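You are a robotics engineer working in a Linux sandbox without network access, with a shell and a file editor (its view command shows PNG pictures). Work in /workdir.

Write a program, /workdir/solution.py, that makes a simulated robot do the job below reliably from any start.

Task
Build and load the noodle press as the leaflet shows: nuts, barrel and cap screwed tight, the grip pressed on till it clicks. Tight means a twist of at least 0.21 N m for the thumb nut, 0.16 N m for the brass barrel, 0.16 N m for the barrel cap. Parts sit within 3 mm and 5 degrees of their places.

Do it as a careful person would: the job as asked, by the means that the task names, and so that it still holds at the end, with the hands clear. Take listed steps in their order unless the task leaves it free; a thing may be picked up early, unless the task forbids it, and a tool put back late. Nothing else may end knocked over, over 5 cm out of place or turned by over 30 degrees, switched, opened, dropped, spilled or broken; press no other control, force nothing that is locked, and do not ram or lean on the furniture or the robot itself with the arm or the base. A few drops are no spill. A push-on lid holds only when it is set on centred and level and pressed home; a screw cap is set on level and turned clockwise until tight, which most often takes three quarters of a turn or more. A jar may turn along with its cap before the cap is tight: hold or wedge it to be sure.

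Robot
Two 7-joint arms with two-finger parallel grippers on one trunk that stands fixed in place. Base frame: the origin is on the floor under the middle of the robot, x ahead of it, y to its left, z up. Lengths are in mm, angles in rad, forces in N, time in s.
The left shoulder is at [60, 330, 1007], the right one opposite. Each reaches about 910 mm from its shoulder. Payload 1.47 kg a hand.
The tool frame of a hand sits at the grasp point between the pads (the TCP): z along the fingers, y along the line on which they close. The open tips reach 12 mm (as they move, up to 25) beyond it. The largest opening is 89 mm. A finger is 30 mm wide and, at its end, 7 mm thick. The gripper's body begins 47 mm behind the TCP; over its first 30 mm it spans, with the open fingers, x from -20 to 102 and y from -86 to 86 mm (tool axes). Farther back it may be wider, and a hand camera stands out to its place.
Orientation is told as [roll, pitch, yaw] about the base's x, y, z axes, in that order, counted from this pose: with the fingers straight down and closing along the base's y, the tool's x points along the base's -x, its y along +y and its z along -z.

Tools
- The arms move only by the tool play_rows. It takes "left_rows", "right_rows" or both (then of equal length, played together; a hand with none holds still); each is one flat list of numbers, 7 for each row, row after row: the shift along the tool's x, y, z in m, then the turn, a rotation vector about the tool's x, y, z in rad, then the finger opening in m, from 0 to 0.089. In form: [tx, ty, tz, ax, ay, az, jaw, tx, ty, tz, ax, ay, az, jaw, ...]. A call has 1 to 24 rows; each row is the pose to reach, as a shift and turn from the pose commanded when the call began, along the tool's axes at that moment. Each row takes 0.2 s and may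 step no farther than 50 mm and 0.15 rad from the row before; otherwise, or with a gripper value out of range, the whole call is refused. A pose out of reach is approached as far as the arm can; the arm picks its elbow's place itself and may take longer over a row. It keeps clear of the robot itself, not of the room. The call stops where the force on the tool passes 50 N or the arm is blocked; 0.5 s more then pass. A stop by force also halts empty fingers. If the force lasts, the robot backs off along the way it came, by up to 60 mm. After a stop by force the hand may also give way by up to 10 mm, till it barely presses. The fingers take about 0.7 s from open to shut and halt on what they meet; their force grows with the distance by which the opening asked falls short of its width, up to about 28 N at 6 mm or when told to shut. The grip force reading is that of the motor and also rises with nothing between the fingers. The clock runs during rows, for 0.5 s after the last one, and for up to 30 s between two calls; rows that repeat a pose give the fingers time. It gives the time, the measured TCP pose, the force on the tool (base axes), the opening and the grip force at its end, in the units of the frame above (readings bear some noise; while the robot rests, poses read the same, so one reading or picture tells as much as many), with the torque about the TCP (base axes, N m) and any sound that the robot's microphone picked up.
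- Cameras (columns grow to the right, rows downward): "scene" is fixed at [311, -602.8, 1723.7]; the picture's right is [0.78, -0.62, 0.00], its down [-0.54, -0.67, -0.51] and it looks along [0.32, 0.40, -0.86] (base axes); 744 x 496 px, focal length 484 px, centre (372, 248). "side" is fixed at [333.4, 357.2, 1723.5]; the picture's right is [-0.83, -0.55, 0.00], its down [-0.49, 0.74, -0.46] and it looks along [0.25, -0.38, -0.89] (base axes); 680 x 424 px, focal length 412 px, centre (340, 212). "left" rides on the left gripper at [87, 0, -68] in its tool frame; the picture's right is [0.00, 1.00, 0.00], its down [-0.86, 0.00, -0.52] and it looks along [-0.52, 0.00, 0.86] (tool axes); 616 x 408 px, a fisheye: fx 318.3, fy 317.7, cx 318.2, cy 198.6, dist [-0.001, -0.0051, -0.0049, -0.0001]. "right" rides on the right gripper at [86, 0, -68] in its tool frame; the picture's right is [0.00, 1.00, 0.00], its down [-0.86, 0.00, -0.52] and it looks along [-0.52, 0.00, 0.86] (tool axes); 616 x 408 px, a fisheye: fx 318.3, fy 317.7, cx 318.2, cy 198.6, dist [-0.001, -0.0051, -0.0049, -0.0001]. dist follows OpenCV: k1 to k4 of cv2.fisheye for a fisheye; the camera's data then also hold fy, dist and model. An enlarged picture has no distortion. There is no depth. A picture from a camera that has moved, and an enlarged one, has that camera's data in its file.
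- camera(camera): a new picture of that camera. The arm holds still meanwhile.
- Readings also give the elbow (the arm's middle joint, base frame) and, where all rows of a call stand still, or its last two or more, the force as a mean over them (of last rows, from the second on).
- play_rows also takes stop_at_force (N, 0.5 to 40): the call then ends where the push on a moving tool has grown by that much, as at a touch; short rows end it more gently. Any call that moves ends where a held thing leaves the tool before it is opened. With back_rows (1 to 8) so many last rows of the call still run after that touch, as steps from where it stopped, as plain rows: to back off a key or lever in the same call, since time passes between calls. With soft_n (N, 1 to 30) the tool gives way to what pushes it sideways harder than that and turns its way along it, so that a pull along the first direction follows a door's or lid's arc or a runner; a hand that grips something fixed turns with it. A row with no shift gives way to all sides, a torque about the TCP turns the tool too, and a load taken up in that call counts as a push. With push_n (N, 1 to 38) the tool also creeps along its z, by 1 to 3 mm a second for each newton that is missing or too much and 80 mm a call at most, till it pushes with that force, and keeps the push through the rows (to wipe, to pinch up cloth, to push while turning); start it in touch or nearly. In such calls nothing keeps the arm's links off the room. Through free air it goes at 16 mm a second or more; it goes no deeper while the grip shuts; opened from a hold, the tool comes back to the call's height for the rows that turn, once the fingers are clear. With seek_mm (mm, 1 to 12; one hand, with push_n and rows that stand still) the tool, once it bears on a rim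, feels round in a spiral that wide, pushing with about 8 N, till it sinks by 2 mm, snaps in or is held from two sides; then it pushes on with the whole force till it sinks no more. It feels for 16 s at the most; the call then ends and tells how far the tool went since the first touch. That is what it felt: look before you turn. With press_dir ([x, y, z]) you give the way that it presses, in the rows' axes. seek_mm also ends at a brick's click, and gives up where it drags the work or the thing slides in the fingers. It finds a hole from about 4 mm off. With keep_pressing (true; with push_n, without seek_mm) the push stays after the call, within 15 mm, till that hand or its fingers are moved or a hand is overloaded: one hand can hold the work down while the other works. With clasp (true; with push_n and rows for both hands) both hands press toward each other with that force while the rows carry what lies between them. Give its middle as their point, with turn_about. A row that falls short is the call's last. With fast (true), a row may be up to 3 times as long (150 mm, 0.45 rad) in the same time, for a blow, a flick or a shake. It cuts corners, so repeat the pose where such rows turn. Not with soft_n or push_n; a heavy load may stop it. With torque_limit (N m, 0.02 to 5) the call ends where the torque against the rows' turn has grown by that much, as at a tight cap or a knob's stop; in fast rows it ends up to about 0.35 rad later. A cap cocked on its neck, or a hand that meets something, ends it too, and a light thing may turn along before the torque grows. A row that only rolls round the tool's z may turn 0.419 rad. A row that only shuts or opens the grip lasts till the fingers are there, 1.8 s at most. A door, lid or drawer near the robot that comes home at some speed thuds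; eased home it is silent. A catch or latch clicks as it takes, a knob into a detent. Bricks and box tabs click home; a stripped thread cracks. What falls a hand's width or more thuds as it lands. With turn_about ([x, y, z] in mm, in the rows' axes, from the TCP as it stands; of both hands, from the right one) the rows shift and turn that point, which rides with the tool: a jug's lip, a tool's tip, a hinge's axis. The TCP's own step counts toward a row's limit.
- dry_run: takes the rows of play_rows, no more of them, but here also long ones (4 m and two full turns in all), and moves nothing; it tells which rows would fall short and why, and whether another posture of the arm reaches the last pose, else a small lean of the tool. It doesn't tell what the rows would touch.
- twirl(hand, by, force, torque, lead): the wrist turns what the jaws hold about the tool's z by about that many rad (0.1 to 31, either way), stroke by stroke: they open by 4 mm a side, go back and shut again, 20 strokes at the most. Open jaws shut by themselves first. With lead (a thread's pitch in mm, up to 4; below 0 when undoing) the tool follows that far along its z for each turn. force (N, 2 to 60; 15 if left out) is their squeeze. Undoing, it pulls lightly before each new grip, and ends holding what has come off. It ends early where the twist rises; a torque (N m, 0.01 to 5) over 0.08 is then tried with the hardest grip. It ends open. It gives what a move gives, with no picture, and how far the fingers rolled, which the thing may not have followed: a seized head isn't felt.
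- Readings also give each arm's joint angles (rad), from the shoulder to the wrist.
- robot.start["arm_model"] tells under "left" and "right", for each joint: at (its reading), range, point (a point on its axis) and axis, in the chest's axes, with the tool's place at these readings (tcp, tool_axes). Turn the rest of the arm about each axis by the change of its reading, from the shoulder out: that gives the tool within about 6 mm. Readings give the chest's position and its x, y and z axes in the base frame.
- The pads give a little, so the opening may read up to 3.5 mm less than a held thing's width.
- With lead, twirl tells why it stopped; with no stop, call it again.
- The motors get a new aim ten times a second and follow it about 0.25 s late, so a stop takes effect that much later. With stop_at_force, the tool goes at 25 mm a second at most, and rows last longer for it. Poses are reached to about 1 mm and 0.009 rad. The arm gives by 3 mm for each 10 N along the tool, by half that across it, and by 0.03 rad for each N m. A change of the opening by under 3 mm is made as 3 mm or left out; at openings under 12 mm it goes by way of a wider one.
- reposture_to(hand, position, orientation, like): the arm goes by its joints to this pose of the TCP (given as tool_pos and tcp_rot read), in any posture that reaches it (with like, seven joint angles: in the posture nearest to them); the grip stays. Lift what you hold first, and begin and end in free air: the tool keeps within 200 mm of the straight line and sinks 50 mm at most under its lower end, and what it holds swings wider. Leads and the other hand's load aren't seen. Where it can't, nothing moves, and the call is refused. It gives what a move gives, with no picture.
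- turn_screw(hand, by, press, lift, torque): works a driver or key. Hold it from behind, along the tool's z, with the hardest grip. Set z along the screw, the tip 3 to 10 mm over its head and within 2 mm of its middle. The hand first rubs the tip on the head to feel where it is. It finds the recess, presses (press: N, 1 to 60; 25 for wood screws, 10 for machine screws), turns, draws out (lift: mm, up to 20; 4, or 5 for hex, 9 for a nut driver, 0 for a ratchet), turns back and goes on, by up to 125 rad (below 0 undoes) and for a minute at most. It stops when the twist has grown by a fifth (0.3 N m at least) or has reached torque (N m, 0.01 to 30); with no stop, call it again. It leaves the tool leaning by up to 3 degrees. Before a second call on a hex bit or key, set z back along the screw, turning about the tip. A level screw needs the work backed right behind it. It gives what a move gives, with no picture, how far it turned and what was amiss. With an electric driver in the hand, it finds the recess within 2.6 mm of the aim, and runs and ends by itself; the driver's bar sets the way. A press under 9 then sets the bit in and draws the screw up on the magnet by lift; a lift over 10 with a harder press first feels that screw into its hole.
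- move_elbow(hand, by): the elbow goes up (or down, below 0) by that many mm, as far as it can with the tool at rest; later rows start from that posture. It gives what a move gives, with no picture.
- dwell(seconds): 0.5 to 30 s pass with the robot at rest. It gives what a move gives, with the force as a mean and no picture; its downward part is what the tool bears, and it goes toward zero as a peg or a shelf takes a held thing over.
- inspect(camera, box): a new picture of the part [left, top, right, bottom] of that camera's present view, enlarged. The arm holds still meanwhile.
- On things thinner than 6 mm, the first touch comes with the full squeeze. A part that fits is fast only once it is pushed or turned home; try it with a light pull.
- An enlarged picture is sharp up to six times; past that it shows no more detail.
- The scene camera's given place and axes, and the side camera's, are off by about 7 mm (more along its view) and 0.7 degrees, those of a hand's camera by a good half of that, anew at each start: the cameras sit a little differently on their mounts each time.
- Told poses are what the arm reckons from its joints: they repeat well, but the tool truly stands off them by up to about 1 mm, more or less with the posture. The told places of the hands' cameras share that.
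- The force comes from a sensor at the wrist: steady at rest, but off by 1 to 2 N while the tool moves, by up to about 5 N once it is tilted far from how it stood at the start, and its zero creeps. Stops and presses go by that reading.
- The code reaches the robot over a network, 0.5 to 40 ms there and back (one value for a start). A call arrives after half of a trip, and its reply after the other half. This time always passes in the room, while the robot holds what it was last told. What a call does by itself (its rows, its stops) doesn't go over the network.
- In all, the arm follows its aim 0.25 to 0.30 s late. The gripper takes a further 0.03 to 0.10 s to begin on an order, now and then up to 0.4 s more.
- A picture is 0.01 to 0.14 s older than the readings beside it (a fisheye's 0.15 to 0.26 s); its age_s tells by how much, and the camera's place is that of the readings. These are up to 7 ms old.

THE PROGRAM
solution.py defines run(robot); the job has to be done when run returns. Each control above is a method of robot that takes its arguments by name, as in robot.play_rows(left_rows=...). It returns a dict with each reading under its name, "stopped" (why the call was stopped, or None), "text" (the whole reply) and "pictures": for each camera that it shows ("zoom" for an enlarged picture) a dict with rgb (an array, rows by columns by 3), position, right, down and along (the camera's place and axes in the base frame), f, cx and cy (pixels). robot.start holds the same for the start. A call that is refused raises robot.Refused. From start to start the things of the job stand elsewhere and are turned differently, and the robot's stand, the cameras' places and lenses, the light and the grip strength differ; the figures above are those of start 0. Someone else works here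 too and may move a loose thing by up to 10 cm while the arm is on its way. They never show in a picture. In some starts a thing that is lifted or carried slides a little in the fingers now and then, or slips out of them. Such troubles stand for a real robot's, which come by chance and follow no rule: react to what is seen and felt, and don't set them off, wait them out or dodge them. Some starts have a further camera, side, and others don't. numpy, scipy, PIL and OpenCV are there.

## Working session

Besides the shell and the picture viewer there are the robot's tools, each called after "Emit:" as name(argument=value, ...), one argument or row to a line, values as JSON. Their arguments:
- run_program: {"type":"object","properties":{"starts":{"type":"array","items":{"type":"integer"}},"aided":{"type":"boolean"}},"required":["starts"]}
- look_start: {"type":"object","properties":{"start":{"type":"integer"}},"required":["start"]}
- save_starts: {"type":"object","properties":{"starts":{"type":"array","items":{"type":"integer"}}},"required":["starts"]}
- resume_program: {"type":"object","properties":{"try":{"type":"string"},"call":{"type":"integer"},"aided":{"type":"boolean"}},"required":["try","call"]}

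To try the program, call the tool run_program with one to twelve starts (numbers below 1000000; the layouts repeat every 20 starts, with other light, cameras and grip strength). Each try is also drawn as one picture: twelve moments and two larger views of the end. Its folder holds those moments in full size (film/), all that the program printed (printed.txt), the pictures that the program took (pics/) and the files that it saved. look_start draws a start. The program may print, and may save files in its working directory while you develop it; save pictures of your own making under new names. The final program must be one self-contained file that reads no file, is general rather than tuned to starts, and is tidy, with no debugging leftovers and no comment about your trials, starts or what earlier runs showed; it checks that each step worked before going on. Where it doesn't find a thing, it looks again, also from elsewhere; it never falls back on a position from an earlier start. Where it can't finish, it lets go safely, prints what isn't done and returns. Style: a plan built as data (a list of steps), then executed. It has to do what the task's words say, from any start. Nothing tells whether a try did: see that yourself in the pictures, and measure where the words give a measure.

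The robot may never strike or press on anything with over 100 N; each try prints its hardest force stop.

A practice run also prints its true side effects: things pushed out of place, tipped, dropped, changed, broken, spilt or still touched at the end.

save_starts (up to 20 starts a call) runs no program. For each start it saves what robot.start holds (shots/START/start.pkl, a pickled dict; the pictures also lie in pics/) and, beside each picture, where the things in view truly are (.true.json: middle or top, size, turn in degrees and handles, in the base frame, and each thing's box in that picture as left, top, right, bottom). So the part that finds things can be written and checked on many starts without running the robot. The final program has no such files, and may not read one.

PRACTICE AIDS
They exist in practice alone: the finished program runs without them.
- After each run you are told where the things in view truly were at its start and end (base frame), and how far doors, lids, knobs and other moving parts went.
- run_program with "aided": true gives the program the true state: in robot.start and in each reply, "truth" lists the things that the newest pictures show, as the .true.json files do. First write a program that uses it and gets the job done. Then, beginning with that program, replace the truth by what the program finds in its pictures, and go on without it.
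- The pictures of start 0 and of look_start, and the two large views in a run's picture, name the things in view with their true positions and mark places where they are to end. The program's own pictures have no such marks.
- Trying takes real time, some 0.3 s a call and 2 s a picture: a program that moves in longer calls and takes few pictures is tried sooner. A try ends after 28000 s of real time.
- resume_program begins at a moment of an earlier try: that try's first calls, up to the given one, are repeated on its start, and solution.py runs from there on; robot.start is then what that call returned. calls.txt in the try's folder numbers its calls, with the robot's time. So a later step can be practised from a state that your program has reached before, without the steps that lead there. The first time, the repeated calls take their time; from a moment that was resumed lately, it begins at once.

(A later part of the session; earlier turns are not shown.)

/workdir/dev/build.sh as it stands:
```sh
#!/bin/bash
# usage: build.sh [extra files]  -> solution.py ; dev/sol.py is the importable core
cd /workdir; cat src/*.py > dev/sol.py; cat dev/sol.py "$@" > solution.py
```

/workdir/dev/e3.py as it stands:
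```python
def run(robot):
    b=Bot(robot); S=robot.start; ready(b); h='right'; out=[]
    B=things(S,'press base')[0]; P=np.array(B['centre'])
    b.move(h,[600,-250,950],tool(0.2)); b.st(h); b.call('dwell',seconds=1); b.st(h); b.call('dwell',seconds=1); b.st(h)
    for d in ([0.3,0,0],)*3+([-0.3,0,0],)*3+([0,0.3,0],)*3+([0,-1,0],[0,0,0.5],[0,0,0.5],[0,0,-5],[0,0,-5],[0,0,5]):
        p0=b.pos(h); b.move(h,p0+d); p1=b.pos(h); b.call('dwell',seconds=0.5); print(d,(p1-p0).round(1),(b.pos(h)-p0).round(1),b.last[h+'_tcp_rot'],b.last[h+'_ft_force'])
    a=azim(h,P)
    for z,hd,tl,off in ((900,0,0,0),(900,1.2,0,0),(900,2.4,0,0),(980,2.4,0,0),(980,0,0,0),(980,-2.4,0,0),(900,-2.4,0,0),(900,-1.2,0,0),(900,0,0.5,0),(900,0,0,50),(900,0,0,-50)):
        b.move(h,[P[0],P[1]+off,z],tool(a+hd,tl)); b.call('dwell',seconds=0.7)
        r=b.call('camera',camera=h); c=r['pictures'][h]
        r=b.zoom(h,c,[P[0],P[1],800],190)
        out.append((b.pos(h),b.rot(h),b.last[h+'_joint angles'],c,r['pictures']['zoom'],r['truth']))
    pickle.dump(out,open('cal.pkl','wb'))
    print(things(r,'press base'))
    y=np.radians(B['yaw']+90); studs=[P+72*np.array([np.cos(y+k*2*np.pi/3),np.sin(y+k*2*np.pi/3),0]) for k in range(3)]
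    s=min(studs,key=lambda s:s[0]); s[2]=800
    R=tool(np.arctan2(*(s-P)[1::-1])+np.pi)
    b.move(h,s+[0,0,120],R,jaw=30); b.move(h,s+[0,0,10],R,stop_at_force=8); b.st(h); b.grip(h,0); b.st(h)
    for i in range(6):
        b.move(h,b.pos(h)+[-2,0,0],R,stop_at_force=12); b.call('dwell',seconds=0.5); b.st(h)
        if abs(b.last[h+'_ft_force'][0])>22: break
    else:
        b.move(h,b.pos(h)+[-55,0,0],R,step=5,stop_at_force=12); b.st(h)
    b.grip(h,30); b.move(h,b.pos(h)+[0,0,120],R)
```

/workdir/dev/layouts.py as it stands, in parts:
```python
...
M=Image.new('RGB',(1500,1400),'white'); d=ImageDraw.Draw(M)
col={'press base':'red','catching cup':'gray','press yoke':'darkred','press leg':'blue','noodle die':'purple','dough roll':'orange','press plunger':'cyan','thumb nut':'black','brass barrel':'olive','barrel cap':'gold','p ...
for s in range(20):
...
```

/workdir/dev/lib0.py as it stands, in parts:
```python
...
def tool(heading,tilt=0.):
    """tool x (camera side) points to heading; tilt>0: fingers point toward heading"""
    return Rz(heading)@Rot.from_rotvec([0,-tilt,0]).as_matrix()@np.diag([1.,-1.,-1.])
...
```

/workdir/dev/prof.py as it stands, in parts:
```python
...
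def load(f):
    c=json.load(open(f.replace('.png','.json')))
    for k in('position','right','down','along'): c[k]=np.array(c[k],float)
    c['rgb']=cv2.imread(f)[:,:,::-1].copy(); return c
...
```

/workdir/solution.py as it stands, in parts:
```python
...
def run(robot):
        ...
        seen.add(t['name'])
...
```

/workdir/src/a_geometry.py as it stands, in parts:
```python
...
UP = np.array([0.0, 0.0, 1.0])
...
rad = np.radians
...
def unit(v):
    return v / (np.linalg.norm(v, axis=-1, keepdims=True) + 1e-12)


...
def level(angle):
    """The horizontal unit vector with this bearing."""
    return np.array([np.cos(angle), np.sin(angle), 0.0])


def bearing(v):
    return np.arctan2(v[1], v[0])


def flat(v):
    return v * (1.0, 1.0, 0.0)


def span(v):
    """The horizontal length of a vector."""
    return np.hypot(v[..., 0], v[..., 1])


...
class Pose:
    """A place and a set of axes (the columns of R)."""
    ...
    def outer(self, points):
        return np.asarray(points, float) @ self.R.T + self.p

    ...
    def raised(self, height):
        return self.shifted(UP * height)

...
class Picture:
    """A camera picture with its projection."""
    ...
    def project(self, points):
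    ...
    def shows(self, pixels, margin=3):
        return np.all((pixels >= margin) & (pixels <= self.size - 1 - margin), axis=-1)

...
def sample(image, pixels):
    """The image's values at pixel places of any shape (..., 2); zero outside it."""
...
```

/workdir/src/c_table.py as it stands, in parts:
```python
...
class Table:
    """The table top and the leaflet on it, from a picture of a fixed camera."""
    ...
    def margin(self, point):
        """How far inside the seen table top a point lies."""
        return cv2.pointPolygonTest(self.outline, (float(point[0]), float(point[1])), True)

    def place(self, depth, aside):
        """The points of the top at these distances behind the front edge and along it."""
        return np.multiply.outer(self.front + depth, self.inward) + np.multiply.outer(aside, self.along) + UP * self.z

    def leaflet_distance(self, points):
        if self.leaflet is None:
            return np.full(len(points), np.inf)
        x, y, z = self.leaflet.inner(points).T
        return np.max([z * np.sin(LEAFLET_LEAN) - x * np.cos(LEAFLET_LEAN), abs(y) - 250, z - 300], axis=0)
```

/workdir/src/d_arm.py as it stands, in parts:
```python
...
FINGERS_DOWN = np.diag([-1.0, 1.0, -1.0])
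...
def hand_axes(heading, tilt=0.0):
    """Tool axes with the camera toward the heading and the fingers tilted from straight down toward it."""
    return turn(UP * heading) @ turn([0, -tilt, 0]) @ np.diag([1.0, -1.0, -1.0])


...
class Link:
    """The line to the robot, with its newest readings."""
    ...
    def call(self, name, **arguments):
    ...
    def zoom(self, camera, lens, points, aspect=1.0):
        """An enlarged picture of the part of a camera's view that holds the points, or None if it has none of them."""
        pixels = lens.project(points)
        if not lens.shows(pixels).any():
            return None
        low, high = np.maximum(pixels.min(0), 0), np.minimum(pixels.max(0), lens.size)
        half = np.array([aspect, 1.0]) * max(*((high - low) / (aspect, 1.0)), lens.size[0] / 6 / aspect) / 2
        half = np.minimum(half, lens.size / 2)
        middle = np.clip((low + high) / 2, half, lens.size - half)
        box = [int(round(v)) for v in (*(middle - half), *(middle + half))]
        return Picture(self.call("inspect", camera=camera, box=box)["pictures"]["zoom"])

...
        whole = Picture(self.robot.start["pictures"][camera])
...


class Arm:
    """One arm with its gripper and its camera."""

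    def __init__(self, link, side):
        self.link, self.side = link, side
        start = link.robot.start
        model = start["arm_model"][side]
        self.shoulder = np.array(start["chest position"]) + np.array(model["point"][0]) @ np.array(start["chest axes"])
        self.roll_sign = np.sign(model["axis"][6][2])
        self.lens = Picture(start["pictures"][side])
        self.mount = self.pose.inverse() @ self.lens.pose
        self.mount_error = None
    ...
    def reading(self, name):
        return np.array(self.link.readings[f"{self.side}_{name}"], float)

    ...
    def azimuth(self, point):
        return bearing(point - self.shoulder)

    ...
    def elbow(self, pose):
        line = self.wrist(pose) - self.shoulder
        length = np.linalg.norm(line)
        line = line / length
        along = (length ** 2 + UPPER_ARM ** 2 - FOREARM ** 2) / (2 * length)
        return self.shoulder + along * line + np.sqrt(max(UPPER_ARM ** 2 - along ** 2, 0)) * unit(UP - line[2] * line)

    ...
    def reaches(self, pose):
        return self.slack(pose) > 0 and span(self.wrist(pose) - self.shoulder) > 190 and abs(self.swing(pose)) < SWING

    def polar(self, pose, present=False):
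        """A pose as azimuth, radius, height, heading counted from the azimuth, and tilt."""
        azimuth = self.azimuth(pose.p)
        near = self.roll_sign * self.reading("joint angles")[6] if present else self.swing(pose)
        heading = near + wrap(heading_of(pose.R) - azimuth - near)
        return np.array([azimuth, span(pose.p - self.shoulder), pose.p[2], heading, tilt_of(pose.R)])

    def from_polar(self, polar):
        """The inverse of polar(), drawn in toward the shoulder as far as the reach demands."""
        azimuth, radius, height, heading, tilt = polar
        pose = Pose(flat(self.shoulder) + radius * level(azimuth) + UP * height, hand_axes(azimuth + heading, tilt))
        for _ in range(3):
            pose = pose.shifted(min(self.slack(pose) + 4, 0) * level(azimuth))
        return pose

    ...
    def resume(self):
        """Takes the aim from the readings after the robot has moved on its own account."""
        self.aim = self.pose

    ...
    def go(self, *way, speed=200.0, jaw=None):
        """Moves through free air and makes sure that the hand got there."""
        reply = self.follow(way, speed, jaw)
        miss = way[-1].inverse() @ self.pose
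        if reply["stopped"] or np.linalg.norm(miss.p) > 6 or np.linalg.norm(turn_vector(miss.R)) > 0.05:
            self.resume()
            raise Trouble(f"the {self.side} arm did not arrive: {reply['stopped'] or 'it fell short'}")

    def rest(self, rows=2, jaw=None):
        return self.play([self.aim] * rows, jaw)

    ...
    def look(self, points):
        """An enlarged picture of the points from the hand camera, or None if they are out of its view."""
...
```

View /tmp/a.png

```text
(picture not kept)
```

```bash
cd /workdir; python3 - <<'EOF'
s=open('src/d_arm.py').read()
s=s.replace('''

class Arm:
''','''
    def mosaic(self, camera, points, times=3):
        """A fixed camera's view, enlarged tile by tile wherever it shows some of the points."""
        whole = Picture(self.link_start["pictures"][camera])
        rgb = cv2.resize(whole.rgb, None, fx=times, fy=times, interpolation=cv2.INTER_CUBIC)
        large = Picture({**whole.data, "rgb": rgb, **{key: whole.data[key] * times for key in ("f", "cx", "cy")}})
        pixels = whole.project(points)
        for cell in np.unique((pixels[whole.shows(pixels)] * times // whole.size).astype(int), axis=0):
            (left, top), (right, bottom) = cell * whole.size // times, -(-(cell + 1) * whole.size // times)
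            box = [int(v) for v in (left, top, right, bottom)]
            tile = Picture(self.call("inspect", camera=camera, box=box)["pictures"]["zoom"])
            grid = np.dstack(np.meshgrid(np.arange(left * times, right * times), np.arange(top * times, bottom * times)))
            source = np.clip((grid - large.centre) / large.focal * tile.focal + tile.centre, 0, tile.size - 1)
            rgb[top * times:bottom * times, left * times:right * times] = sample(tile.rgb, source)
        return large


class Arm:
''',1).replace('self.link_start','self.robot.start')
open('src/d_arm.py','w').write(s)
EOF
cat > dev/e4.py <<'EOF'
import pickle,time
def pack(pic):
    d=dict(pic.data); d['rgb']=cv2.imencode('.png',pic.rgb)[1]
    return dict(data=d,pose=(pic.pose.p,pic.pose.R),tool=pic.tool and (pic.tool.p,pic.tool.R),gap=pic.gap)
def arc(arm,goal):
    a,b=arm.polar(arm.aim,True),arm.polar(goal)
    arm.go(*[arm.from_polar(a+(b-a)*s) for s in np.linspace(0,1,12)[1:-1]],goal)
def ball(P,r): return P+r*np.array([unit(np.array(v,float)) for v in itertools.product((-1,0,1),repeat=3)])
def run(robot):
    t0=time.time(); print('wall',t0)
    link=Link(robot); arms={s:Arm(link,s) for s in('left','right')}; T=Table(Picture(robot.start['pictures']['scene']))
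    out={'truth':robot.start['truth'],'start':{k:pack(Picture(v)) for k,v in robot.start['pictures'].items()},'views':[]}
    def park(arm):
        sg=1 if arm.side=='left' else -1
        arc(arm,arm.from_polar([bearing(T.inward)+sg*rad(55),380,1100,np.clip(arm.polar(arm.aim,True)[3],-1.2,1.2),0]))
    for arm in arms.values(): park(arm); print(arm.side,arm.reading('joint angles'),arm.pose.p,arm.mount.p)
    pts=T.place(*np.meshgrid(np.arange(10,440,30),np.arange(T.ends[0],T.ends[1],30))).reshape(-1,3); pts=np.vstack([pts,pts+UP*60])
    out['scene']=pack(link.mosaic('scene',pts)); print('mosaic',time.time()-t0)
    B=np.array([t for t in out['truth'] if t['name']=='press base'][0]['centre']); arm=arms['right']; az=arm.azimuth(B); D=span(B-arm.shoulder)
    for hd,tl,z,ox,oy in ((140,0,930,0,0),(70,0,930,-30,0),(0,30,920,-30,0),(-70,0,930,-30,0),(-140,0,930,0,0),(-140,0,1030,-40,0)):
        R=hand_axes(az+rad(hd),rad(tl)); p=flat(B)+UP*z+flat(R[:,0])*ox
        pose=arm.from_polar(arm.polar(Pose(p,R))); arc(arm,pose); arm.rest(1)
        pic=arm.look(np.vstack([flat(B)+UP*745+[115*level(a) for a in np.arange(0,6.3,.3)],flat(B)+UP*860+[75*level(a) for a in np.arange(0,6.3,.3)]]))
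        out['views'].append(('cal',pack(pic),arm.reading('joint angles')))
        print(hd,arm.reading('joint angles'),(arm.pose.p-pose.p).round(1),(arm.reading('elbow')-arm.elbow(pose)).round(),link.readings['time_s'],round(time.time()-t0))
    seen=set()
    for t in sorted(out['truth'],key=lambda t:arm.azimuth(np.array(t['centre']))):
        P=np.array(t['centre'])
        if t['name'] in seen or t['name'] in('press base','peg board') or T.margin(P)<-30 or span(P-arm.shoulder)>900: continue
        seen.add(t['name'])
        for tl in range(0,50,5):
            pose=Pose(flat(P)+UP*900,hand_axes(arm.azimuth(P),rad(tl)))
            if arm.reaches(pose): break
        pose=arm.from_polar(arm.polar(pose))
        if T.leaflet_distance(pose.outer([[110,0,-62]]))[0]<25: continue
        arc(arm,pose); pic=arm.look(ball(P,max(t['size'])/2+30))
        if pic: out['views'].append((t['name'],pack(pic),arm.reading('joint angles')))
    out['truth_end']=link.call('camera',camera='scene')['truth']
    pickle.dump(out,open('data.pkl','wb')); print('done',link.readings['time_s'],time.time()-t0)
EOF
dev/build.sh dev/e4.py; df -h /workdir | tail -1
```

```text
/dev/vda        252G  1.6G   80G   2% /
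```

Emit:
run_program(
  starts=[21,24,26,28,29,31],
  aided=true,
)

```text
start 21: the program ran to its end; ended at 55 s after 47 calls; force stops 0; side effects: none; picture: runs/006_start21/film.png
truly, at the start (base frame, mm): press base middle [422.0, -503.0, 799.0], turned -131.0 degrees; catching cup middle [598.0, -573.0, 756.0], turned 46.0 degrees; press yoke middle [698.0, -447.0, 750.0], turned 149.0 degrees; press leg middle [704.0, -201.0, 787.0], turned -132.0 degrees; press leg middle [741.0, -234.0, 787.0], turned -132.0 degrees; press leg middle [779.0, -267.0, 787.0], turned -132.0 degrees; noodle die middle [567.0, -303.0, 748.0], turned -176.0 degrees; dough roll middle [484.0, -682.0, 757.0], turned -113.0 degrees; press plunger middle [346.0, -785.0, 783.0], turned -135.0 degrees; thumb nut middle [549.0, -399.0, 748.0], turned 56.0 degrees; thumb nut middle [458.0, -321.0, 748.0], turned -163.0 degrees; thumb nut middle [623.0, -170.0, 748.0], turned -30.0 degrees; brass barrel middle [323.0, -669.0, 767.0], turned 12.0 degrees; barrel cap middle [46.0, -660.0, 748.0], turned -152.0 degrees; plunger grip middle [135.0, -760.0, 755.0], turned -110.0 degrees
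truly, at the end (base frame, mm): press base middle [422.0, -503.0, 799.0], turned -131.0 degrees; catching cup middle [598.0, -573.0, 756.0], turned 46.0 degrees; press yoke middle [698.0, -447.0, 750.0], turned 149.0 degrees; press leg middle [704.0, -201.0, 787.0], turned -132.0 degrees; press leg middle [741.0, -234.0, 787.0], turned -132.0 degrees; press leg middle [779.0, -267.0, 787.0], turned -132.0 degrees; noodle die middle [567.0, -303.0, 748.0], turned -176.0 degrees; dough roll middle [484.0, -682.0, 757.0], turned -113.0 degrees; press plunger middle [346.0, -785.0, 783.0], turned -135.0 degrees; thumb nut middle [549.0, -399.0, 748.0], turned 56.0 degrees; thumb nut middle [458.0, -321.0, 748.0], turned -163.0 degrees; thumb nut middle [623.0, -170.0, 748.0], turned -30.0 degrees; brass barrel middle [323.0, -669.0, 767.0], turned 12.0 degrees; barrel cap middle [46.0, -660.0, 748.0], turned -152.0 degrees; plunger grip middle [135.0, -760.0, 755.0], turned -110.0 degrees; peg board middle [741.0, -234.0, 754.0], turned -132.0 degrees
wall 1798707394.5975094
left [ 0.143 -0.339 -0.26   1.988 -0.086  1.484 -1.121] [ 434.1  397.  1099.6] [ 86.7  -0.4 -67. ]
right [-1.541 -0.333 -0.162  1.991 -0.058  1.478  1.255] [  -5.2 -704.1 1099.8] [ 86.   -0.6 -67.3]
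mosaic 5.89578104019165
140 [-0.459 -0.183  0.014  2.349  0.003  0.979 -2.445] [-0.3  0.5  0.1] [1. 0. 0.] 15.7 13
70 [-0.578 -0.218  0.054  2.382  0.019  0.977 -1.316] [-0.5  0.1  0.1] [ 1.  3. -0.] 19.4 16
0 [-0.695 -0.578  0.342  2.896  0.483  0.304 -0.339] [-0.2 -0.1  0.8] [20. 42. -4.] 23.1 19
-70 [-1.375 -0.372  0.937  2.367  0.349  1.031  1.012] [-0.   0.1  0.6] [ 36.  80. -13.] 26.9 22
-140 [-1.679 -0.464  1.133  2.325  0.48   1.08   2.056] [0.1 0.  0.3] [ 61. 104. -25.] 30.6 25
-140 [-1.716 -0.445  1.121  2.011  0.408  1.353  2.159] [-0.2 -0.3  0.2] [ 56. 100. -23.] 33.0 27
done 54.8 46.39991617202759

start 24: the program ran to its end; ended at 57 s after 46 calls; force stops 0; side effects: none; picture: runs/006_start24/film.png
truly, at the start (base frame, mm): press base middle [687.0, -43.0, 799.0], turned -1.0 degrees; catching cup middle [832.0, -230.0, 756.0], turned 72.0 degrees; press yoke middle [808.0, 165.0, 750.0], turned -118.0 degrees; press leg middle [615.0, 349.0, 787.0], turned -103.0 degrees; press leg middle [663.0, 338.0, 787.0], turned -103.0 degrees; press leg middle [712.0, 327.0, 787.0], turned -103.0 degrees; noodle die middle [543.0, -76.0, 748.0], turned 69.0 degrees; dough roll middle [555.0, -361.0, 757.0], turned 16.0 degrees; press plunger middle [570.0, -476.0, 783.0], turned -154.0 degrees; thumb nut middle [546.0, 20.0, 748.0], turned -77.0 degrees; thumb nut middle [544.0, 299.0, 748.0], turned -39.0 degrees; thumb nut middle [837.0, 314.0, 748.0], turned -41.0 degrees; brass barrel middle [647.0, -288.0, 767.0], turned 156.0 degrees; barrel cap middle [548.0, -241.0, 748.0], turned -66.0 degrees; plunger grip middle [768.0, -426.0, 755.0], turned -24.0 degrees
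truly, at the end (base frame, mm): press base middle [687.0, -43.0, 799.0], turned -1.0 degrees; catching cup middle [832.0, -230.0, 756.0], turned 72.0 degrees; press yoke middle [808.0, 165.0, 750.0], turned -118.0 degrees; press leg middle [615.0, 349.0, 787.0], turned -103.0 degrees; press leg middle [663.0, 338.0, 787.0], turned -103.0 degrees; press leg middle [712.0, 327.0, 787.0], turned -103.0 degrees; noodle die middle [543.0, -76.0, 748.0], turned 69.0 degrees; dough roll middle [555.0, -361.0, 757.0], turned 16.0 degrees; press plunger middle [570.0, -476.0, 783.0], turned -154.0 degrees; thumb nut middle [546.0, 20.0, 748.0], turned -77.0 degrees; thumb nut middle [544.0, 299.0, 748.0], turned -39.0 degrees; thumb nut middle [837.0, 314.0, 748.0], turned -41.0 degrees; brass barrel middle [647.0, -288.0, 767.0], turned 156.0 degrees; barrel cap middle [548.0, -241.0, 748.0], turned -66.0 degrees; plunger grip middle [768.0, -426.0, 755.0], turned -24.0 degrees; peg board middle [663.0, 338.0, 754.0], turned -103.0 degrees
wall 1798707405.1573884
left [-0.377 -0.377 -0.459  1.991 -0.168  1.492  1.363] [ 279.   639.6 1099.7] [ 86.83186593  -0.72019328 -67.22647084]
right [ 0.251 -0.609 -0.867  1.962 -0.449  1.602 -0.768] [ 276.5 -642.8 1099.8] [ 85.49871525  -0.55649827 -67.1       ]
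mosaic 7.52089524269104
140 [ 0.382  0.918  0.11   0.784 -0.091  1.445 -2.407] [ 0.  -0.1 -0.3] [ 3. -6. -1.] 15.1 13
70 [ 0.417  0.845 -0.061  0.908  0.049  1.393 -1.285] [ 0.3 -0.3 -0.3] [-1.  4. -2.] 18.8 16
0 [ 0.707  0.417 -0.293  1.862  0.283  0.367 -0.201] [-0.1 -0.1  0.1] [-12.  27.  -2.] 22.5 19
-70 [ 0.723  0.895 -0.534  0.904  0.414  1.428  1.101] [0.5 0.3 0.3] [-16.  35.  -9.] 26.1 21
-140 [ 0.688  0.991 -0.661  0.768  0.539  1.504  2.262] [ 0.1 -0.4 -0.2] [-13.  35. -12.] 29.8 24
-140 [ 0.702  0.871 -0.663  0.668  0.494  1.703  2.323] [ 0.2 -0.   0.1] [-9. 26. -9.] 32.1 26
done 56.6 47.711650371551514

start 26: the program crashed; ended at 34 s after 23 calls; force stops 0; side effects: none; picture: runs/006_start26/film.png
truly, at the start (base frame, mm): press base middle [671.0, -91.0, 799.0], turned -85.0 degrees; catching cup middle [718.0, -446.0, 756.0], turned 89.0 degrees; press yoke middle [743.0, 177.0, 750.0], turned 79.0 degrees; press leg middle [656.0, 346.0, 787.0], turned -98.0 degrees; press leg middle [705.0, 339.0, 787.0], turned -98.0 degrees; press leg middle [755.0, 332.0, 787.0], turned -98.0 degrees; noodle die middle [543.0, -437.0, 748.0], turned -119.0 degrees; dough roll middle [850.0, -69.0, 757.0], turned 65.0 degrees; press plunger middle [856.0, -174.0, 783.0], turned -83.0 degrees; thumb nut middle [586.0, 132.0, 748.0], turned -160.0 degrees; thumb nut middle [574.0, 215.0, 748.0], turned 172.0 degrees; thumb nut middle [535.0, 130.0, 748.0], turned -7.0 degrees; brass barrel middle [646.0, -274.0, 767.0], turned 125.0 degrees; barrel cap middle [514.0, -158.0, 748.0], turned -27.0 degrees; plunger grip middle [813.0, -288.0, 755.0], turned -1.0 degrees
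truly, at the end (base frame, mm): press base middle [671.0, -91.0, 799.0], turned -85.0 degrees; catching cup middle [718.0, -446.0, 756.0], turned 89.0 degrees; press yoke middle [743.0, 177.0, 750.0], turned 79.0 degrees; press leg middle [656.0, 346.0, 787.0], turned -98.0 degrees; press leg middle [705.0, 339.0, 787.0], turned -98.0 degrees; press leg middle [755.0, 332.0, 787.0], turned -98.0 degrees; noodle die middle [543.0, -437.0, 748.0], turned -119.0 degrees; dough roll middle [850.0, -69.0, 757.0], turned 65.0 degrees; press plunger middle [856.0, -174.0, 783.0], turned -83.0 degrees; thumb nut middle [586.0, 132.0, 748.0], turned -160.0 degrees; thumb nut middle [574.0, 215.0, 748.0], turned 172.0 degrees; thumb nut middle [535.0, 130.0, 748.0], turned -7.0 degrees; brass barrel middle [646.0, -274.0, 767.0], turned 125.0 degrees; barrel cap middle [514.0, -158.0, 748.0], turned -27.0 degrees; plunger grip middle [813.0, -288.0, 755.0], turned -1.0 degrees; noodle press leaflet middle [1025.0, -30.0, 873.0], turned -96.0 degrees
wall 1798707393.7585697
left [-0.244 -0.408 -0.562  1.99  -0.216  1.503 -0.991] [ 276.9  641.  1100.1] [ 86.2   0.6 -67.1]
right [ 0.248 -0.602 -0.86   1.96  -0.443  1.602 -0.773] [ 278.  -641.2 1100.8] [ 87.63664991   0.59014723 -67.42617681]
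mosaic 8.788269281387329
140 [ 2.939 -0.995 -1.993  1.103 -0.874  1.506 -2.066] [0.1 0.  0.6] [ 48. -89. -49.] 17.1 13
70 [ 2.915 -0.874 -2.162  1.187 -0.705  1.414 -0.929] [-0.   0.5  0.6] [ 38. -83. -35.] 20.8 16
0 [ 2.754 -0.426 -2.347  1.976 -0.696  0.401  0.483] [-0.5  0.4  0.4] [ 30. -74. -12.] 24.6 19
-70 [ 3.011 -0.862 -2.189  1.189 -0.679  1.405  1.587] [-0.5 -0.1  0.8] [ 44. -78. -32.] 28.2 22
-140 [ 3.051 -0.859 -2.304  1.115 -0.606  1.401  2.717] [0.  0.4 0.6] [ 33. -66. -25.] 32.0 24
Traceback (most recent call last):
  File "solution.py", line 469, in run
    pose=arm.from_polar(arm.polar(Pose(p,R))); arc(arm,pose); arm.rest(1)
                                               ~~~^^^^^^^^^^
  File "solution.py", line 454, in arc
    arm.go(*[arm.from_polar(a+(b-a)*s) for s in np.linspace(0,1,12)[1:-1]],goal)
    ~~~~~~^^^^^^^^^^^^^^^^^^^^^^^^^^^^^^^^^^^^^^^^^^^^^^^^^^^^^^^^^^^^^^^^^^^^^^
  File "solution.py", line 427, in go
    raise Trouble(f"the {self.side} arm did not arrive: {reply['stopped'] or 'it fell short'}")
<run_path>.Trouble: the right arm did not arrive: it fell short

start 28: the program ran to its end; ended at 61 s after 48 calls; force stops 0; side effects: none; picture: runs/006_start28/film.png
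truly, at the start (base frame, mm): press base middle [675.0, -150.0, 799.0], turned -90.0 degrees; catching cup middle [865.0, -168.0, 756.0], turned 13.0 degrees; press yoke middle [698.0, 58.0, 750.0], turned -138.0 degrees; press leg middle [618.0, 233.0, 787.0], turned -106.0 degrees; press leg middle [666.0, 220.0, 787.0], turned -106.0 degrees; press leg middle [714.0, 206.0, 787.0], turned -106.0 degrees; noodle die middle [565.0, -329.0, 748.0], turned -130.0 degrees; dough roll middle [889.0, -281.0, 757.0], turned 161.0 degrees; press plunger middle [543.0, -534.0, 783.0], turned -85.0 degrees; thumb nut middle [529.0, -226.0, 748.0], turned -148.0 degrees; thumb nut middle [531.0, 34.0, 748.0], turned 40.0 degrees; thumb nut middle [868.0, -79.0, 748.0], turned 75.0 degrees; brass barrel middle [639.0, -443.0, 767.0], turned 70.0 degrees; barrel cap middle [805.0, -550.0, 748.0], turned 84.0 degrees; plunger grip middle [730.0, -367.0, 755.0], turned -36.0 degrees
truly, at the end (base frame, mm): press base middle [675.0, -150.0, 799.0], turned -90.0 degrees; catching cup middle [865.0, -168.0, 756.0], turned 13.0 degrees; press yoke middle [698.0, 58.0, 750.0], turned -138.0 degrees; press leg middle [618.0, 233.0, 787.0], turned -106.0 degrees; press leg middle [666.0, 220.0, 787.0], turned -106.0 degrees; press leg middle [714.0, 206.0, 787.0], turned -106.0 degrees; noodle die middle [565.0, -329.0, 748.0], turned -130.0 degrees; dough roll middle [889.0, -281.0, 757.0], turned 161.0 degrees; press plunger middle [543.0, -534.0, 783.0], turned -85.0 degrees; thumb nut middle [529.0, -226.0, 748.0], turned -148.0 degrees; thumb nut middle [531.0, 34.0, 748.0], turned 40.0 degrees; thumb nut middle [868.0, -79.0, 748.0], turned 75.0 degrees; brass barrel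 middle [639.0, -443.0, 767.0], turned 70.0 degrees; barrel cap middle [805.0, -550.0, 748.0], turned 84.0 degrees; plunger grip middle [730.0, -367.0, 755.0], turned -36.0 degrees; peg board middle [666.0, 220.0, 754.0], turned -106.0 degrees
wall 1798707404.3755953
left [-0.126 -0.436 -0.649  1.983 -0.258  1.517 -0.953] [ 277.1  641.8 1100. ] [ 86.    0.  -67.4]
right [-1.065 -0.326  0.089  1.99   0.026  1.478  1.171] [ 278.9 -640.8 1099.7] [ 85.96542789   0.6        -67.37206549]
mosaic 7.9447667598724365
140 [-0.194  0.761  0.761  1.244 -0.508  1.326 -2.18 ] [ 0.1  0.2 -0.5] [ 25. -69. -20.] 18.0 14
70 [-0.134  0.653  0.545  1.321 -0.333  1.255 -1.084] [ 0.2 -0.5 -0.4] [ 14. -51.  -9.] 21.7 17
0 [-0.028  0.272  0.312  2.072 -0.206  0.297  0.145] [ 0.   0.3 -0.5] [  7. -22.  -1.] 25.4 20
-70 [ 0.267  0.595  0.091  1.326 -0.056  1.225  1.295] [ 0.2 -0.2 -0.6] [ 3. -8. -1.] 29.2 23
-140 [ 0.346  0.637 -0.093  1.257  0.061  1.251  2.409] [ 0.3  0.  -0.1] [-2.  8. -1.] 32.9 26
-140 [ 0.356  0.81  -0.089  0.681  0.066  1.655  2.457] [ 0.5 -0.3 -0.1] [-0.  3. -2.] 35.2 28
done 60.9 48.92796325683594

start 29: the program ran to its end; ended at 55 s after 46 calls; force stops 0; side effects: none; picture: runs/006_start29/film.png
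truly, at the start (base frame, mm): press base middle [608.0, -41.0, 799.0], turned 86.0 degrees; catching cup middle [828.0, -134.0, 756.0], turned -122.0 degrees; press yoke middle [849.0, 221.0, 750.0], turned 105.0 degrees; press leg middle [616.0, 331.0, 787.0], turned -93.0 degrees; press leg middle [666.0, 328.0, 787.0], turned -93.0 degrees; press leg middle [716.0, 326.0, 787.0], turned -93.0 degrees; noodle die middle [758.0, -312.0, 748.0], turned 143.0 degrees; dough roll middle [746.0, -21.0, 757.0], turned -24.0 degrees; press plunger middle [843.0, -25.0, 783.0], turned 144.0 degrees; thumb nut middle [677.0, 161.0, 748.0], turned 112.0 degrees; thumb nut middle [659.0, 243.0, 748.0], turned -152.0 degrees; thumb nut middle [659.0, 389.0, 748.0], turned 4.0 degrees; brass barrel middle [573.0, -349.0, 767.0], turned -69.0 degrees; barrel cap middle [666.0, -244.0, 748.0], turned 175.0 degrees; plunger grip middle [642.0, -432.0, 755.0], turned 87.0 degrees; peg board middle [666.0, 328.0, 754.0], turned -93.0 degrees
truly, at the end (base frame, mm): press base middle [608.0, -41.0, 799.0], turned 86.0 degrees; catching cup middle [828.0, -134.0, 756.0], turned -122.0 degrees; press yoke middle [849.0, 221.0, 750.0], turned 105.0 degrees; press leg middle [616.0, 331.0, 787.0], turned -93.0 degrees; press leg middle [666.0, 328.0, 787.0], turned -93.0 degrees; press leg middle [716.0, 326.0, 787.0], turned -93.0 degrees; noodle die middle [758.0, -312.0, 748.0], turned 143.0 degrees; dough roll middle [746.0, -21.0, 757.0], turned -24.0 degrees; press plunger middle [843.0, -25.0, 783.0], turned 144.0 degrees; thumb nut middle [677.0, 161.0, 748.0], turned 112.0 degrees; thumb nut middle [659.0, 243.0, 748.0], turned -152.0 degrees; thumb nut middle [659.0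, 389.0, 748.0], turned 4.0 degrees; brass barrel middle [573.0, -349.0, 767.0], turned -69.0 degrees; barrel cap middle [666.0, -244.0, 748.0], turned 175.0 degrees; plunger grip middle [642.0, -432.0, 755.0], turned 87.0 degrees; peg board middle [666.0, 328.0, 754.0], turned -93.0 degrees
wall 1798707393.8282125
left [-0.194 -0.417 -0.593  1.986 -0.225  1.506 -0.983] [ 280.7  638.9 1099.8] [ 86.06505529  -0.67239889 -66.97226394]
right [ 0.087 -0.522 -0.791  1.97  -0.356  1.559 -0.852] [ 274.  -644.2 1100.2] [ 85.6          0.53479911 -67.3990652 ]
mosaic 10.380935192108154
140 [ 0.794  0.576 -0.424  1.405  0.241  1.208 -2.58 ] [-0.1 -0.7 -0.3] [-19.  35.  -4.] 17.1 15
70 [ 0.904  0.588 -0.632  1.452  0.358  1.215 -1.478] [ 0.2 -0.6 -0.1] [-23.  56. -11.] 20.8 17
0 [ 1.361  0.318 -0.876  2.126  0.634  0.337 -0.466] [ 0.9 -0.1 -0.4] [-30.  62.  -9.] 24.6 21
-70 [ 1.239  0.766 -1.045  1.424  0.663  1.33   0.894] [-0.2 -0.   0.4] [-47. 100. -38.] 28.5 24
-140 [ 1.22   0.909 -1.211  1.349  0.84   1.436  2.005] [ 0.  -0.4 -0.2] [-45. 119. -59.] 32.2 27
-140 [ 0.925  0.935 -1.107  0.756  0.822  1.759  2.206] [ 0.2 -0.1  0.1] [-15.  54. -29.] 34.6 29
done 54.9 47.31669235229492

start 31: the program ran to its end; ended at 55 s after 48 calls; force stops 0; side effects: none; picture: runs/006_start31/film.png
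truly, at the start (base frame, mm): press base middle [655.0, -45.0, 799.0], turned -84.0 degrees; catching cup middle [828.0, 17.0, 756.0], turned -65.0 degrees; press yoke middle [625.0, 180.0, 750.0], turned -92.0 degrees; press leg middle [560.0, 317.0, 787.0], turned -96.0 degrees; press leg middle [610.0, 312.0, 787.0], turned -96.0 degrees; press leg middle [660.0, 307.0, 787.0], turned -96.0 degrees; noodle die middle [510.0, 54.0, 748.0], turned 117.0 degrees; dough roll middle [513.0, -43.0, 757.0], turned -161.0 degrees; press plunger middle [600.0, -296.0, 783.0], turned 142.0 degrees; thumb nut middle [784.0, 205.0, 748.0], turned 77.0 degrees; thumb nut middle [774.0, 260.0, 748.0], turned -157.0 degrees; thumb nut middle [509.0, 169.0, 748.0], turned 27.0 degrees; brass barrel middle [649.0, -411.0, 767.0], turned 174.0 degrees; barrel cap middle [737.0, -369.0, 748.0], turned 175.0 degrees; plunger grip middle [782.0, -202.0, 755.0], turned -4.0 degrees
truly, at the end (base frame, mm): press base middle [655.0, -45.0, 799.0], turned -84.0 degrees; catching cup middle [828.0, 17.0, 756.0], turned -65.0 degrees; press yoke middle [625.0, 180.0, 750.0], turned -92.0 degrees; press leg middle [560.0, 317.0, 787.0], turned -96.0 degrees; press leg middle [610.0, 312.0, 787.0], turned -96.0 degrees; press leg middle [660.0, 307.0, 787.0], turned -96.0 degrees; noodle die middle [510.0, 54.0, 748.0], turned 117.0 degrees; dough roll middle [513.0, -43.0, 757.0], turned -161.0 degrees; press plunger middle [600.0, -296.0, 783.0], turned 142.0 degrees; thumb nut middle [784.0, 205.0, 748.0], turned 77.0 degrees; thumb nut middle [774.0, 260.0, 748.0], turned -157.0 degrees; thumb nut middle [509.0, 169.0, 748.0], turned 27.0 degrees; brass barrel middle [649.0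, -411.0, 767.0], turned 174.0 degrees; barrel cap middle [737.0, -369.0, 748.0], turned 175.0 degrees; plunger grip middle [782.0, -202.0, 755.0], turned -4.0 degrees; peg board middle [610.0, 312.0, 754.0], turned -96.0 degrees
wall 1798707394.4033437
left [-0.644 -0.339 -0.26   1.986 -0.082  1.485  1.283] [ 276.7  642.  1100.2] [ 87.3  -0.2 -67.1]
right [-0.01  -0.476 -0.721  1.977 -0.304  1.534 -0.904] [ 278.6 -640.4 1100.2] [ 86.4  -0.8 -67.3]
mosaic 8.310155868530273
140 [ 0.616  0.74  -0.286  1.11   0.199  1.316 -2.538] [ 0.1  0.3 -0.4] [-10.  23.  -3.] 14.5 13
70 [ 0.71   0.728 -0.497  1.185  0.339  1.307 -1.436] [ 0.2 -0.  -0.1] [-16.  43.  -8.] 18.3 16
0 [ 1.121  0.407 -0.698  1.969  0.607  0.379 -0.431] [0.  0.1 0.1] [-29.  63. -10.] 22.1 19
-70 [ 0.995  0.853 -0.89   1.161  0.641  1.398  0.958] [ 0.3 -0.5 -0.4] [-32.  76. -28.] 25.9 22
-140 [ 0.974  0.955 -1.037  1.08   0.785  1.473  2.1  ] [-0.2  0.3 -0.2] [-30.  85. -39.] 29.7 25
-140 [ 0.819  0.946 -1.023  0.672  0.785  1.763  2.241] [-0.5 -0.4  0. ] [-13.  40. -17.] 32.0 27
done 55.1 46.0233314037323
```

```bash
cd /workdir; cat > dev/dv.py <<'EOF'
import sys,pickle,glob,time,json; sys.path.insert(0,'/workdir/dev')
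from sol import *
import sol
np.set_printoptions(precision=2,suppress=True,linewidth=170,legacy='1.25')
def unpack(d):
    data=dict(d['data']); data['rgb']=cv2.imdecode(data['rgb'],1); p=Picture(data)
    p.raw=p.pose; p.pose=Pose(*d['pose']); p.tool=d['tool'] and Pose(*d['tool']); p.gap=d['gap']; return p
def loadpic(f):
    c=json.load(open(f.replace('.png','.json'))); c['rgb']=cv2.imread(f)[:,:,::-1].copy(); return Picture(c)
def montage(ims,cols,size=None,out='/tmp/a.png'):
    if size: ims=[cv2.resize(i,(size,int(size*i.shape[0]/i.shape[1])),interpolation=cv2.INTER_AREA if size<i.shape[1] else cv2.INTER_CUBIC) for i in ims]
    H=max(i.shape[0] for i in ims);W=max(i.shape[1] for i in ims)
    M=np.zeros((H*((len(ims)+cols-1)//cols),W*cols,3),np.uint8)
    for j,i in enumerate(ims): M[j//cols*H:j//cols*H+i.shape[0],j%cols*W:j%cols*W+i.shape[1]]=i
    cv2.imwrite(out,M[:,:,::-1])
def label(im,t,y=16,s=0.55): 
    cv2.putText(im,t,(3,y),0,s,(0,0,0),3); cv2.putText(im,t,(3,y),0,s,(255,255,0),1); return im
EOF
python3 - <<'EOF'
import sys; sys.path.insert(0,'dev')
from dv import *
ims=[]
for s in (24,28,31):
    D=pickle.load(open(f'runs/006_start{s}/data.pkl','rb'))
    for n,v,q in D['views'][4:]: ims.append(label(unpack(v).rgb,f'{s} {n}',30,1.1))
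montage(ims[:36],9,180)
D=pickle.load(open(f'runs/006_start31/data.pkl','rb')); p=unpack(D['scene']); cv2.imwrite('/tmp/b.png',p.rgb[200:1000,700:1700,::-1])
EOF
```

```text
(no output)
```

View /tmp/a.png

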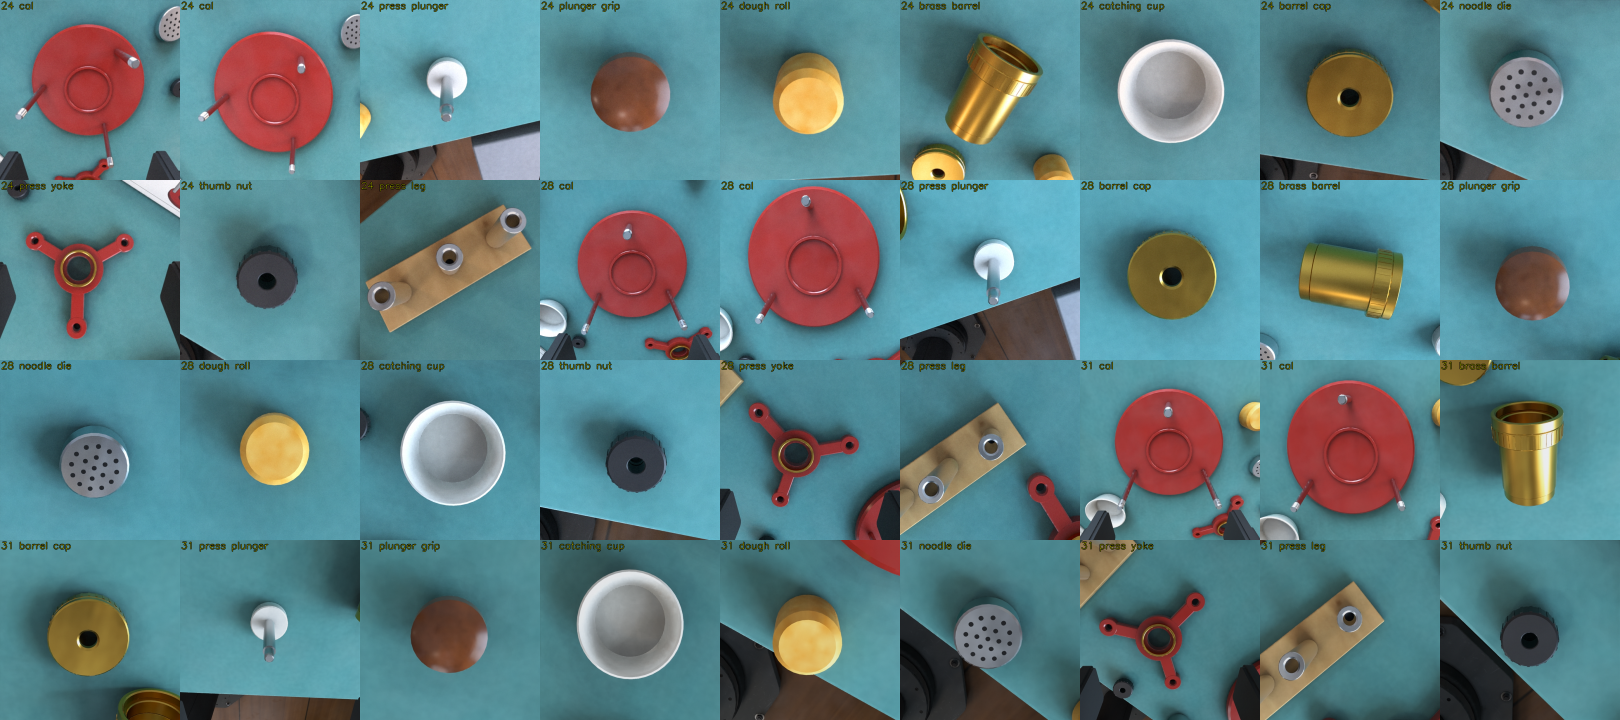

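View /tmp/b.png

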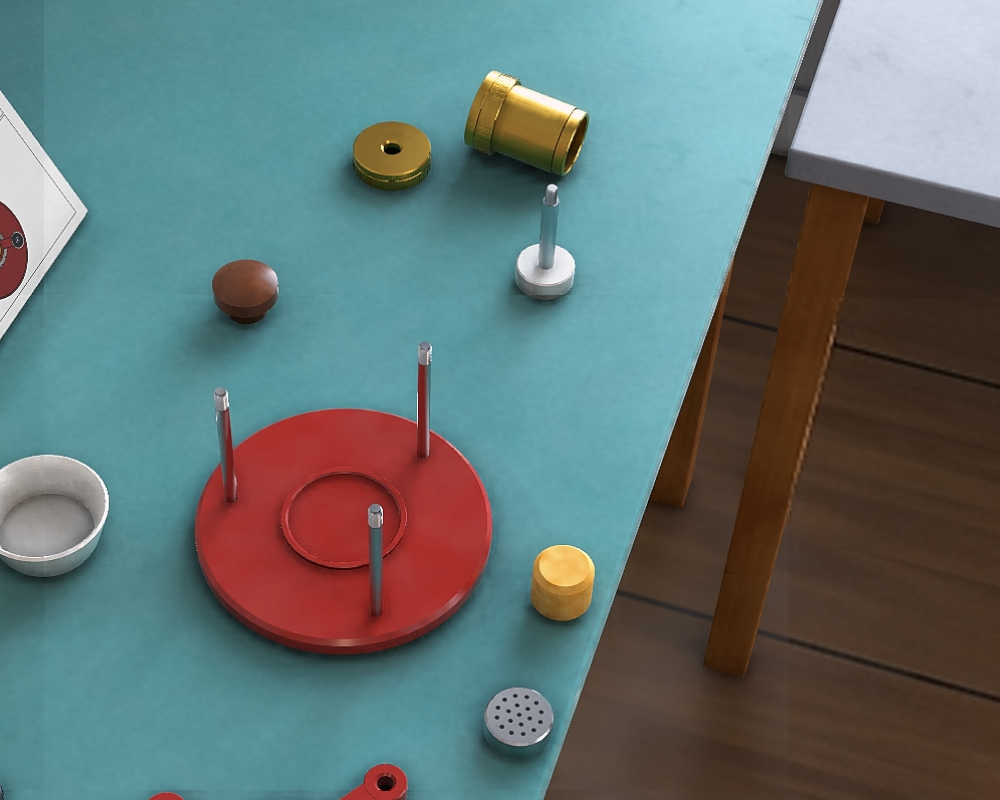

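```bash
cd /workdir; sed -n '1,/^def ball/p' dev/e4.py > dev/common.py; cat > dev/e5.py <<'EOF'
def run(robot):
    link=Link(robot); arms={s:Arm(link,s) for s in('left','right')}; out=[]
    th={t['name']:np.array(t['centre']) for t in robot.start['truth']}
    def home(arm,az,sw):
        pose=arm.from_polar([az,380,1100,sw,0]); arc(arm,pose); q0=arm.reading('joint angles'); t=link.readings['time_s']
        like=[-arm.roll_sign*az,-0.33,0,1.99,0,1.48,arm.roll_sign*sw]
        r=link.call('reposture_to',hand=arm.side,position=pose.p.tolist(),orientation=Rotation.from_matrix(pose.R@FINGERS_DOWN).as_euler('xyz').tolist(),like=[float(v) for v in like]); arm.resume()
        print(q0,arm.reading('joint angles'),link.readings['time_s']-t,r['stopped'])
    for side,p,sw,names in(('right',[470,-190,800],-1,['press base','press plunger','catching cup']),('right',[450,-330,800],1,['plunger grip','dough roll','brass barrel']),('left',[520,150,803],1,['press yoke'])):
        arm=arms[side]; p=np.array(p,float); home(arm,0,sw*rad(150))
        arc(arm,Pose(p+UP*120,hand_axes(arm.azimuth(p)+sw*rad(160),rad(-50)))); arm.go(arm.aim.raised(-120)); arm.rest(2); print(arm.reading('joint angles'))
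        for n in names:
            P=th[n]; views=[(P,{'press base':100,'press yoke':85}.get(n,45))]
            if n=='press base': views+=[(P+[-72,0,45],20),(P+[0,0,-45],40),(P+[0,80,-45],20)]
            if n=='press yoke': views+=[(P,35)]
            for Q,r in views:
                pic=arm.look(ball(Q,r))
                if pic: out.append((n,Q,pack(pic)))
        arm.go(arm.aim.raised(150)); home(arm,arm.roll_sign*0.8,0)
    pickle.dump(out,open('data.pkl','wb'))
EOF
dev/build.sh dev/common.py dev/e5.py
```

```text
(no output)
```

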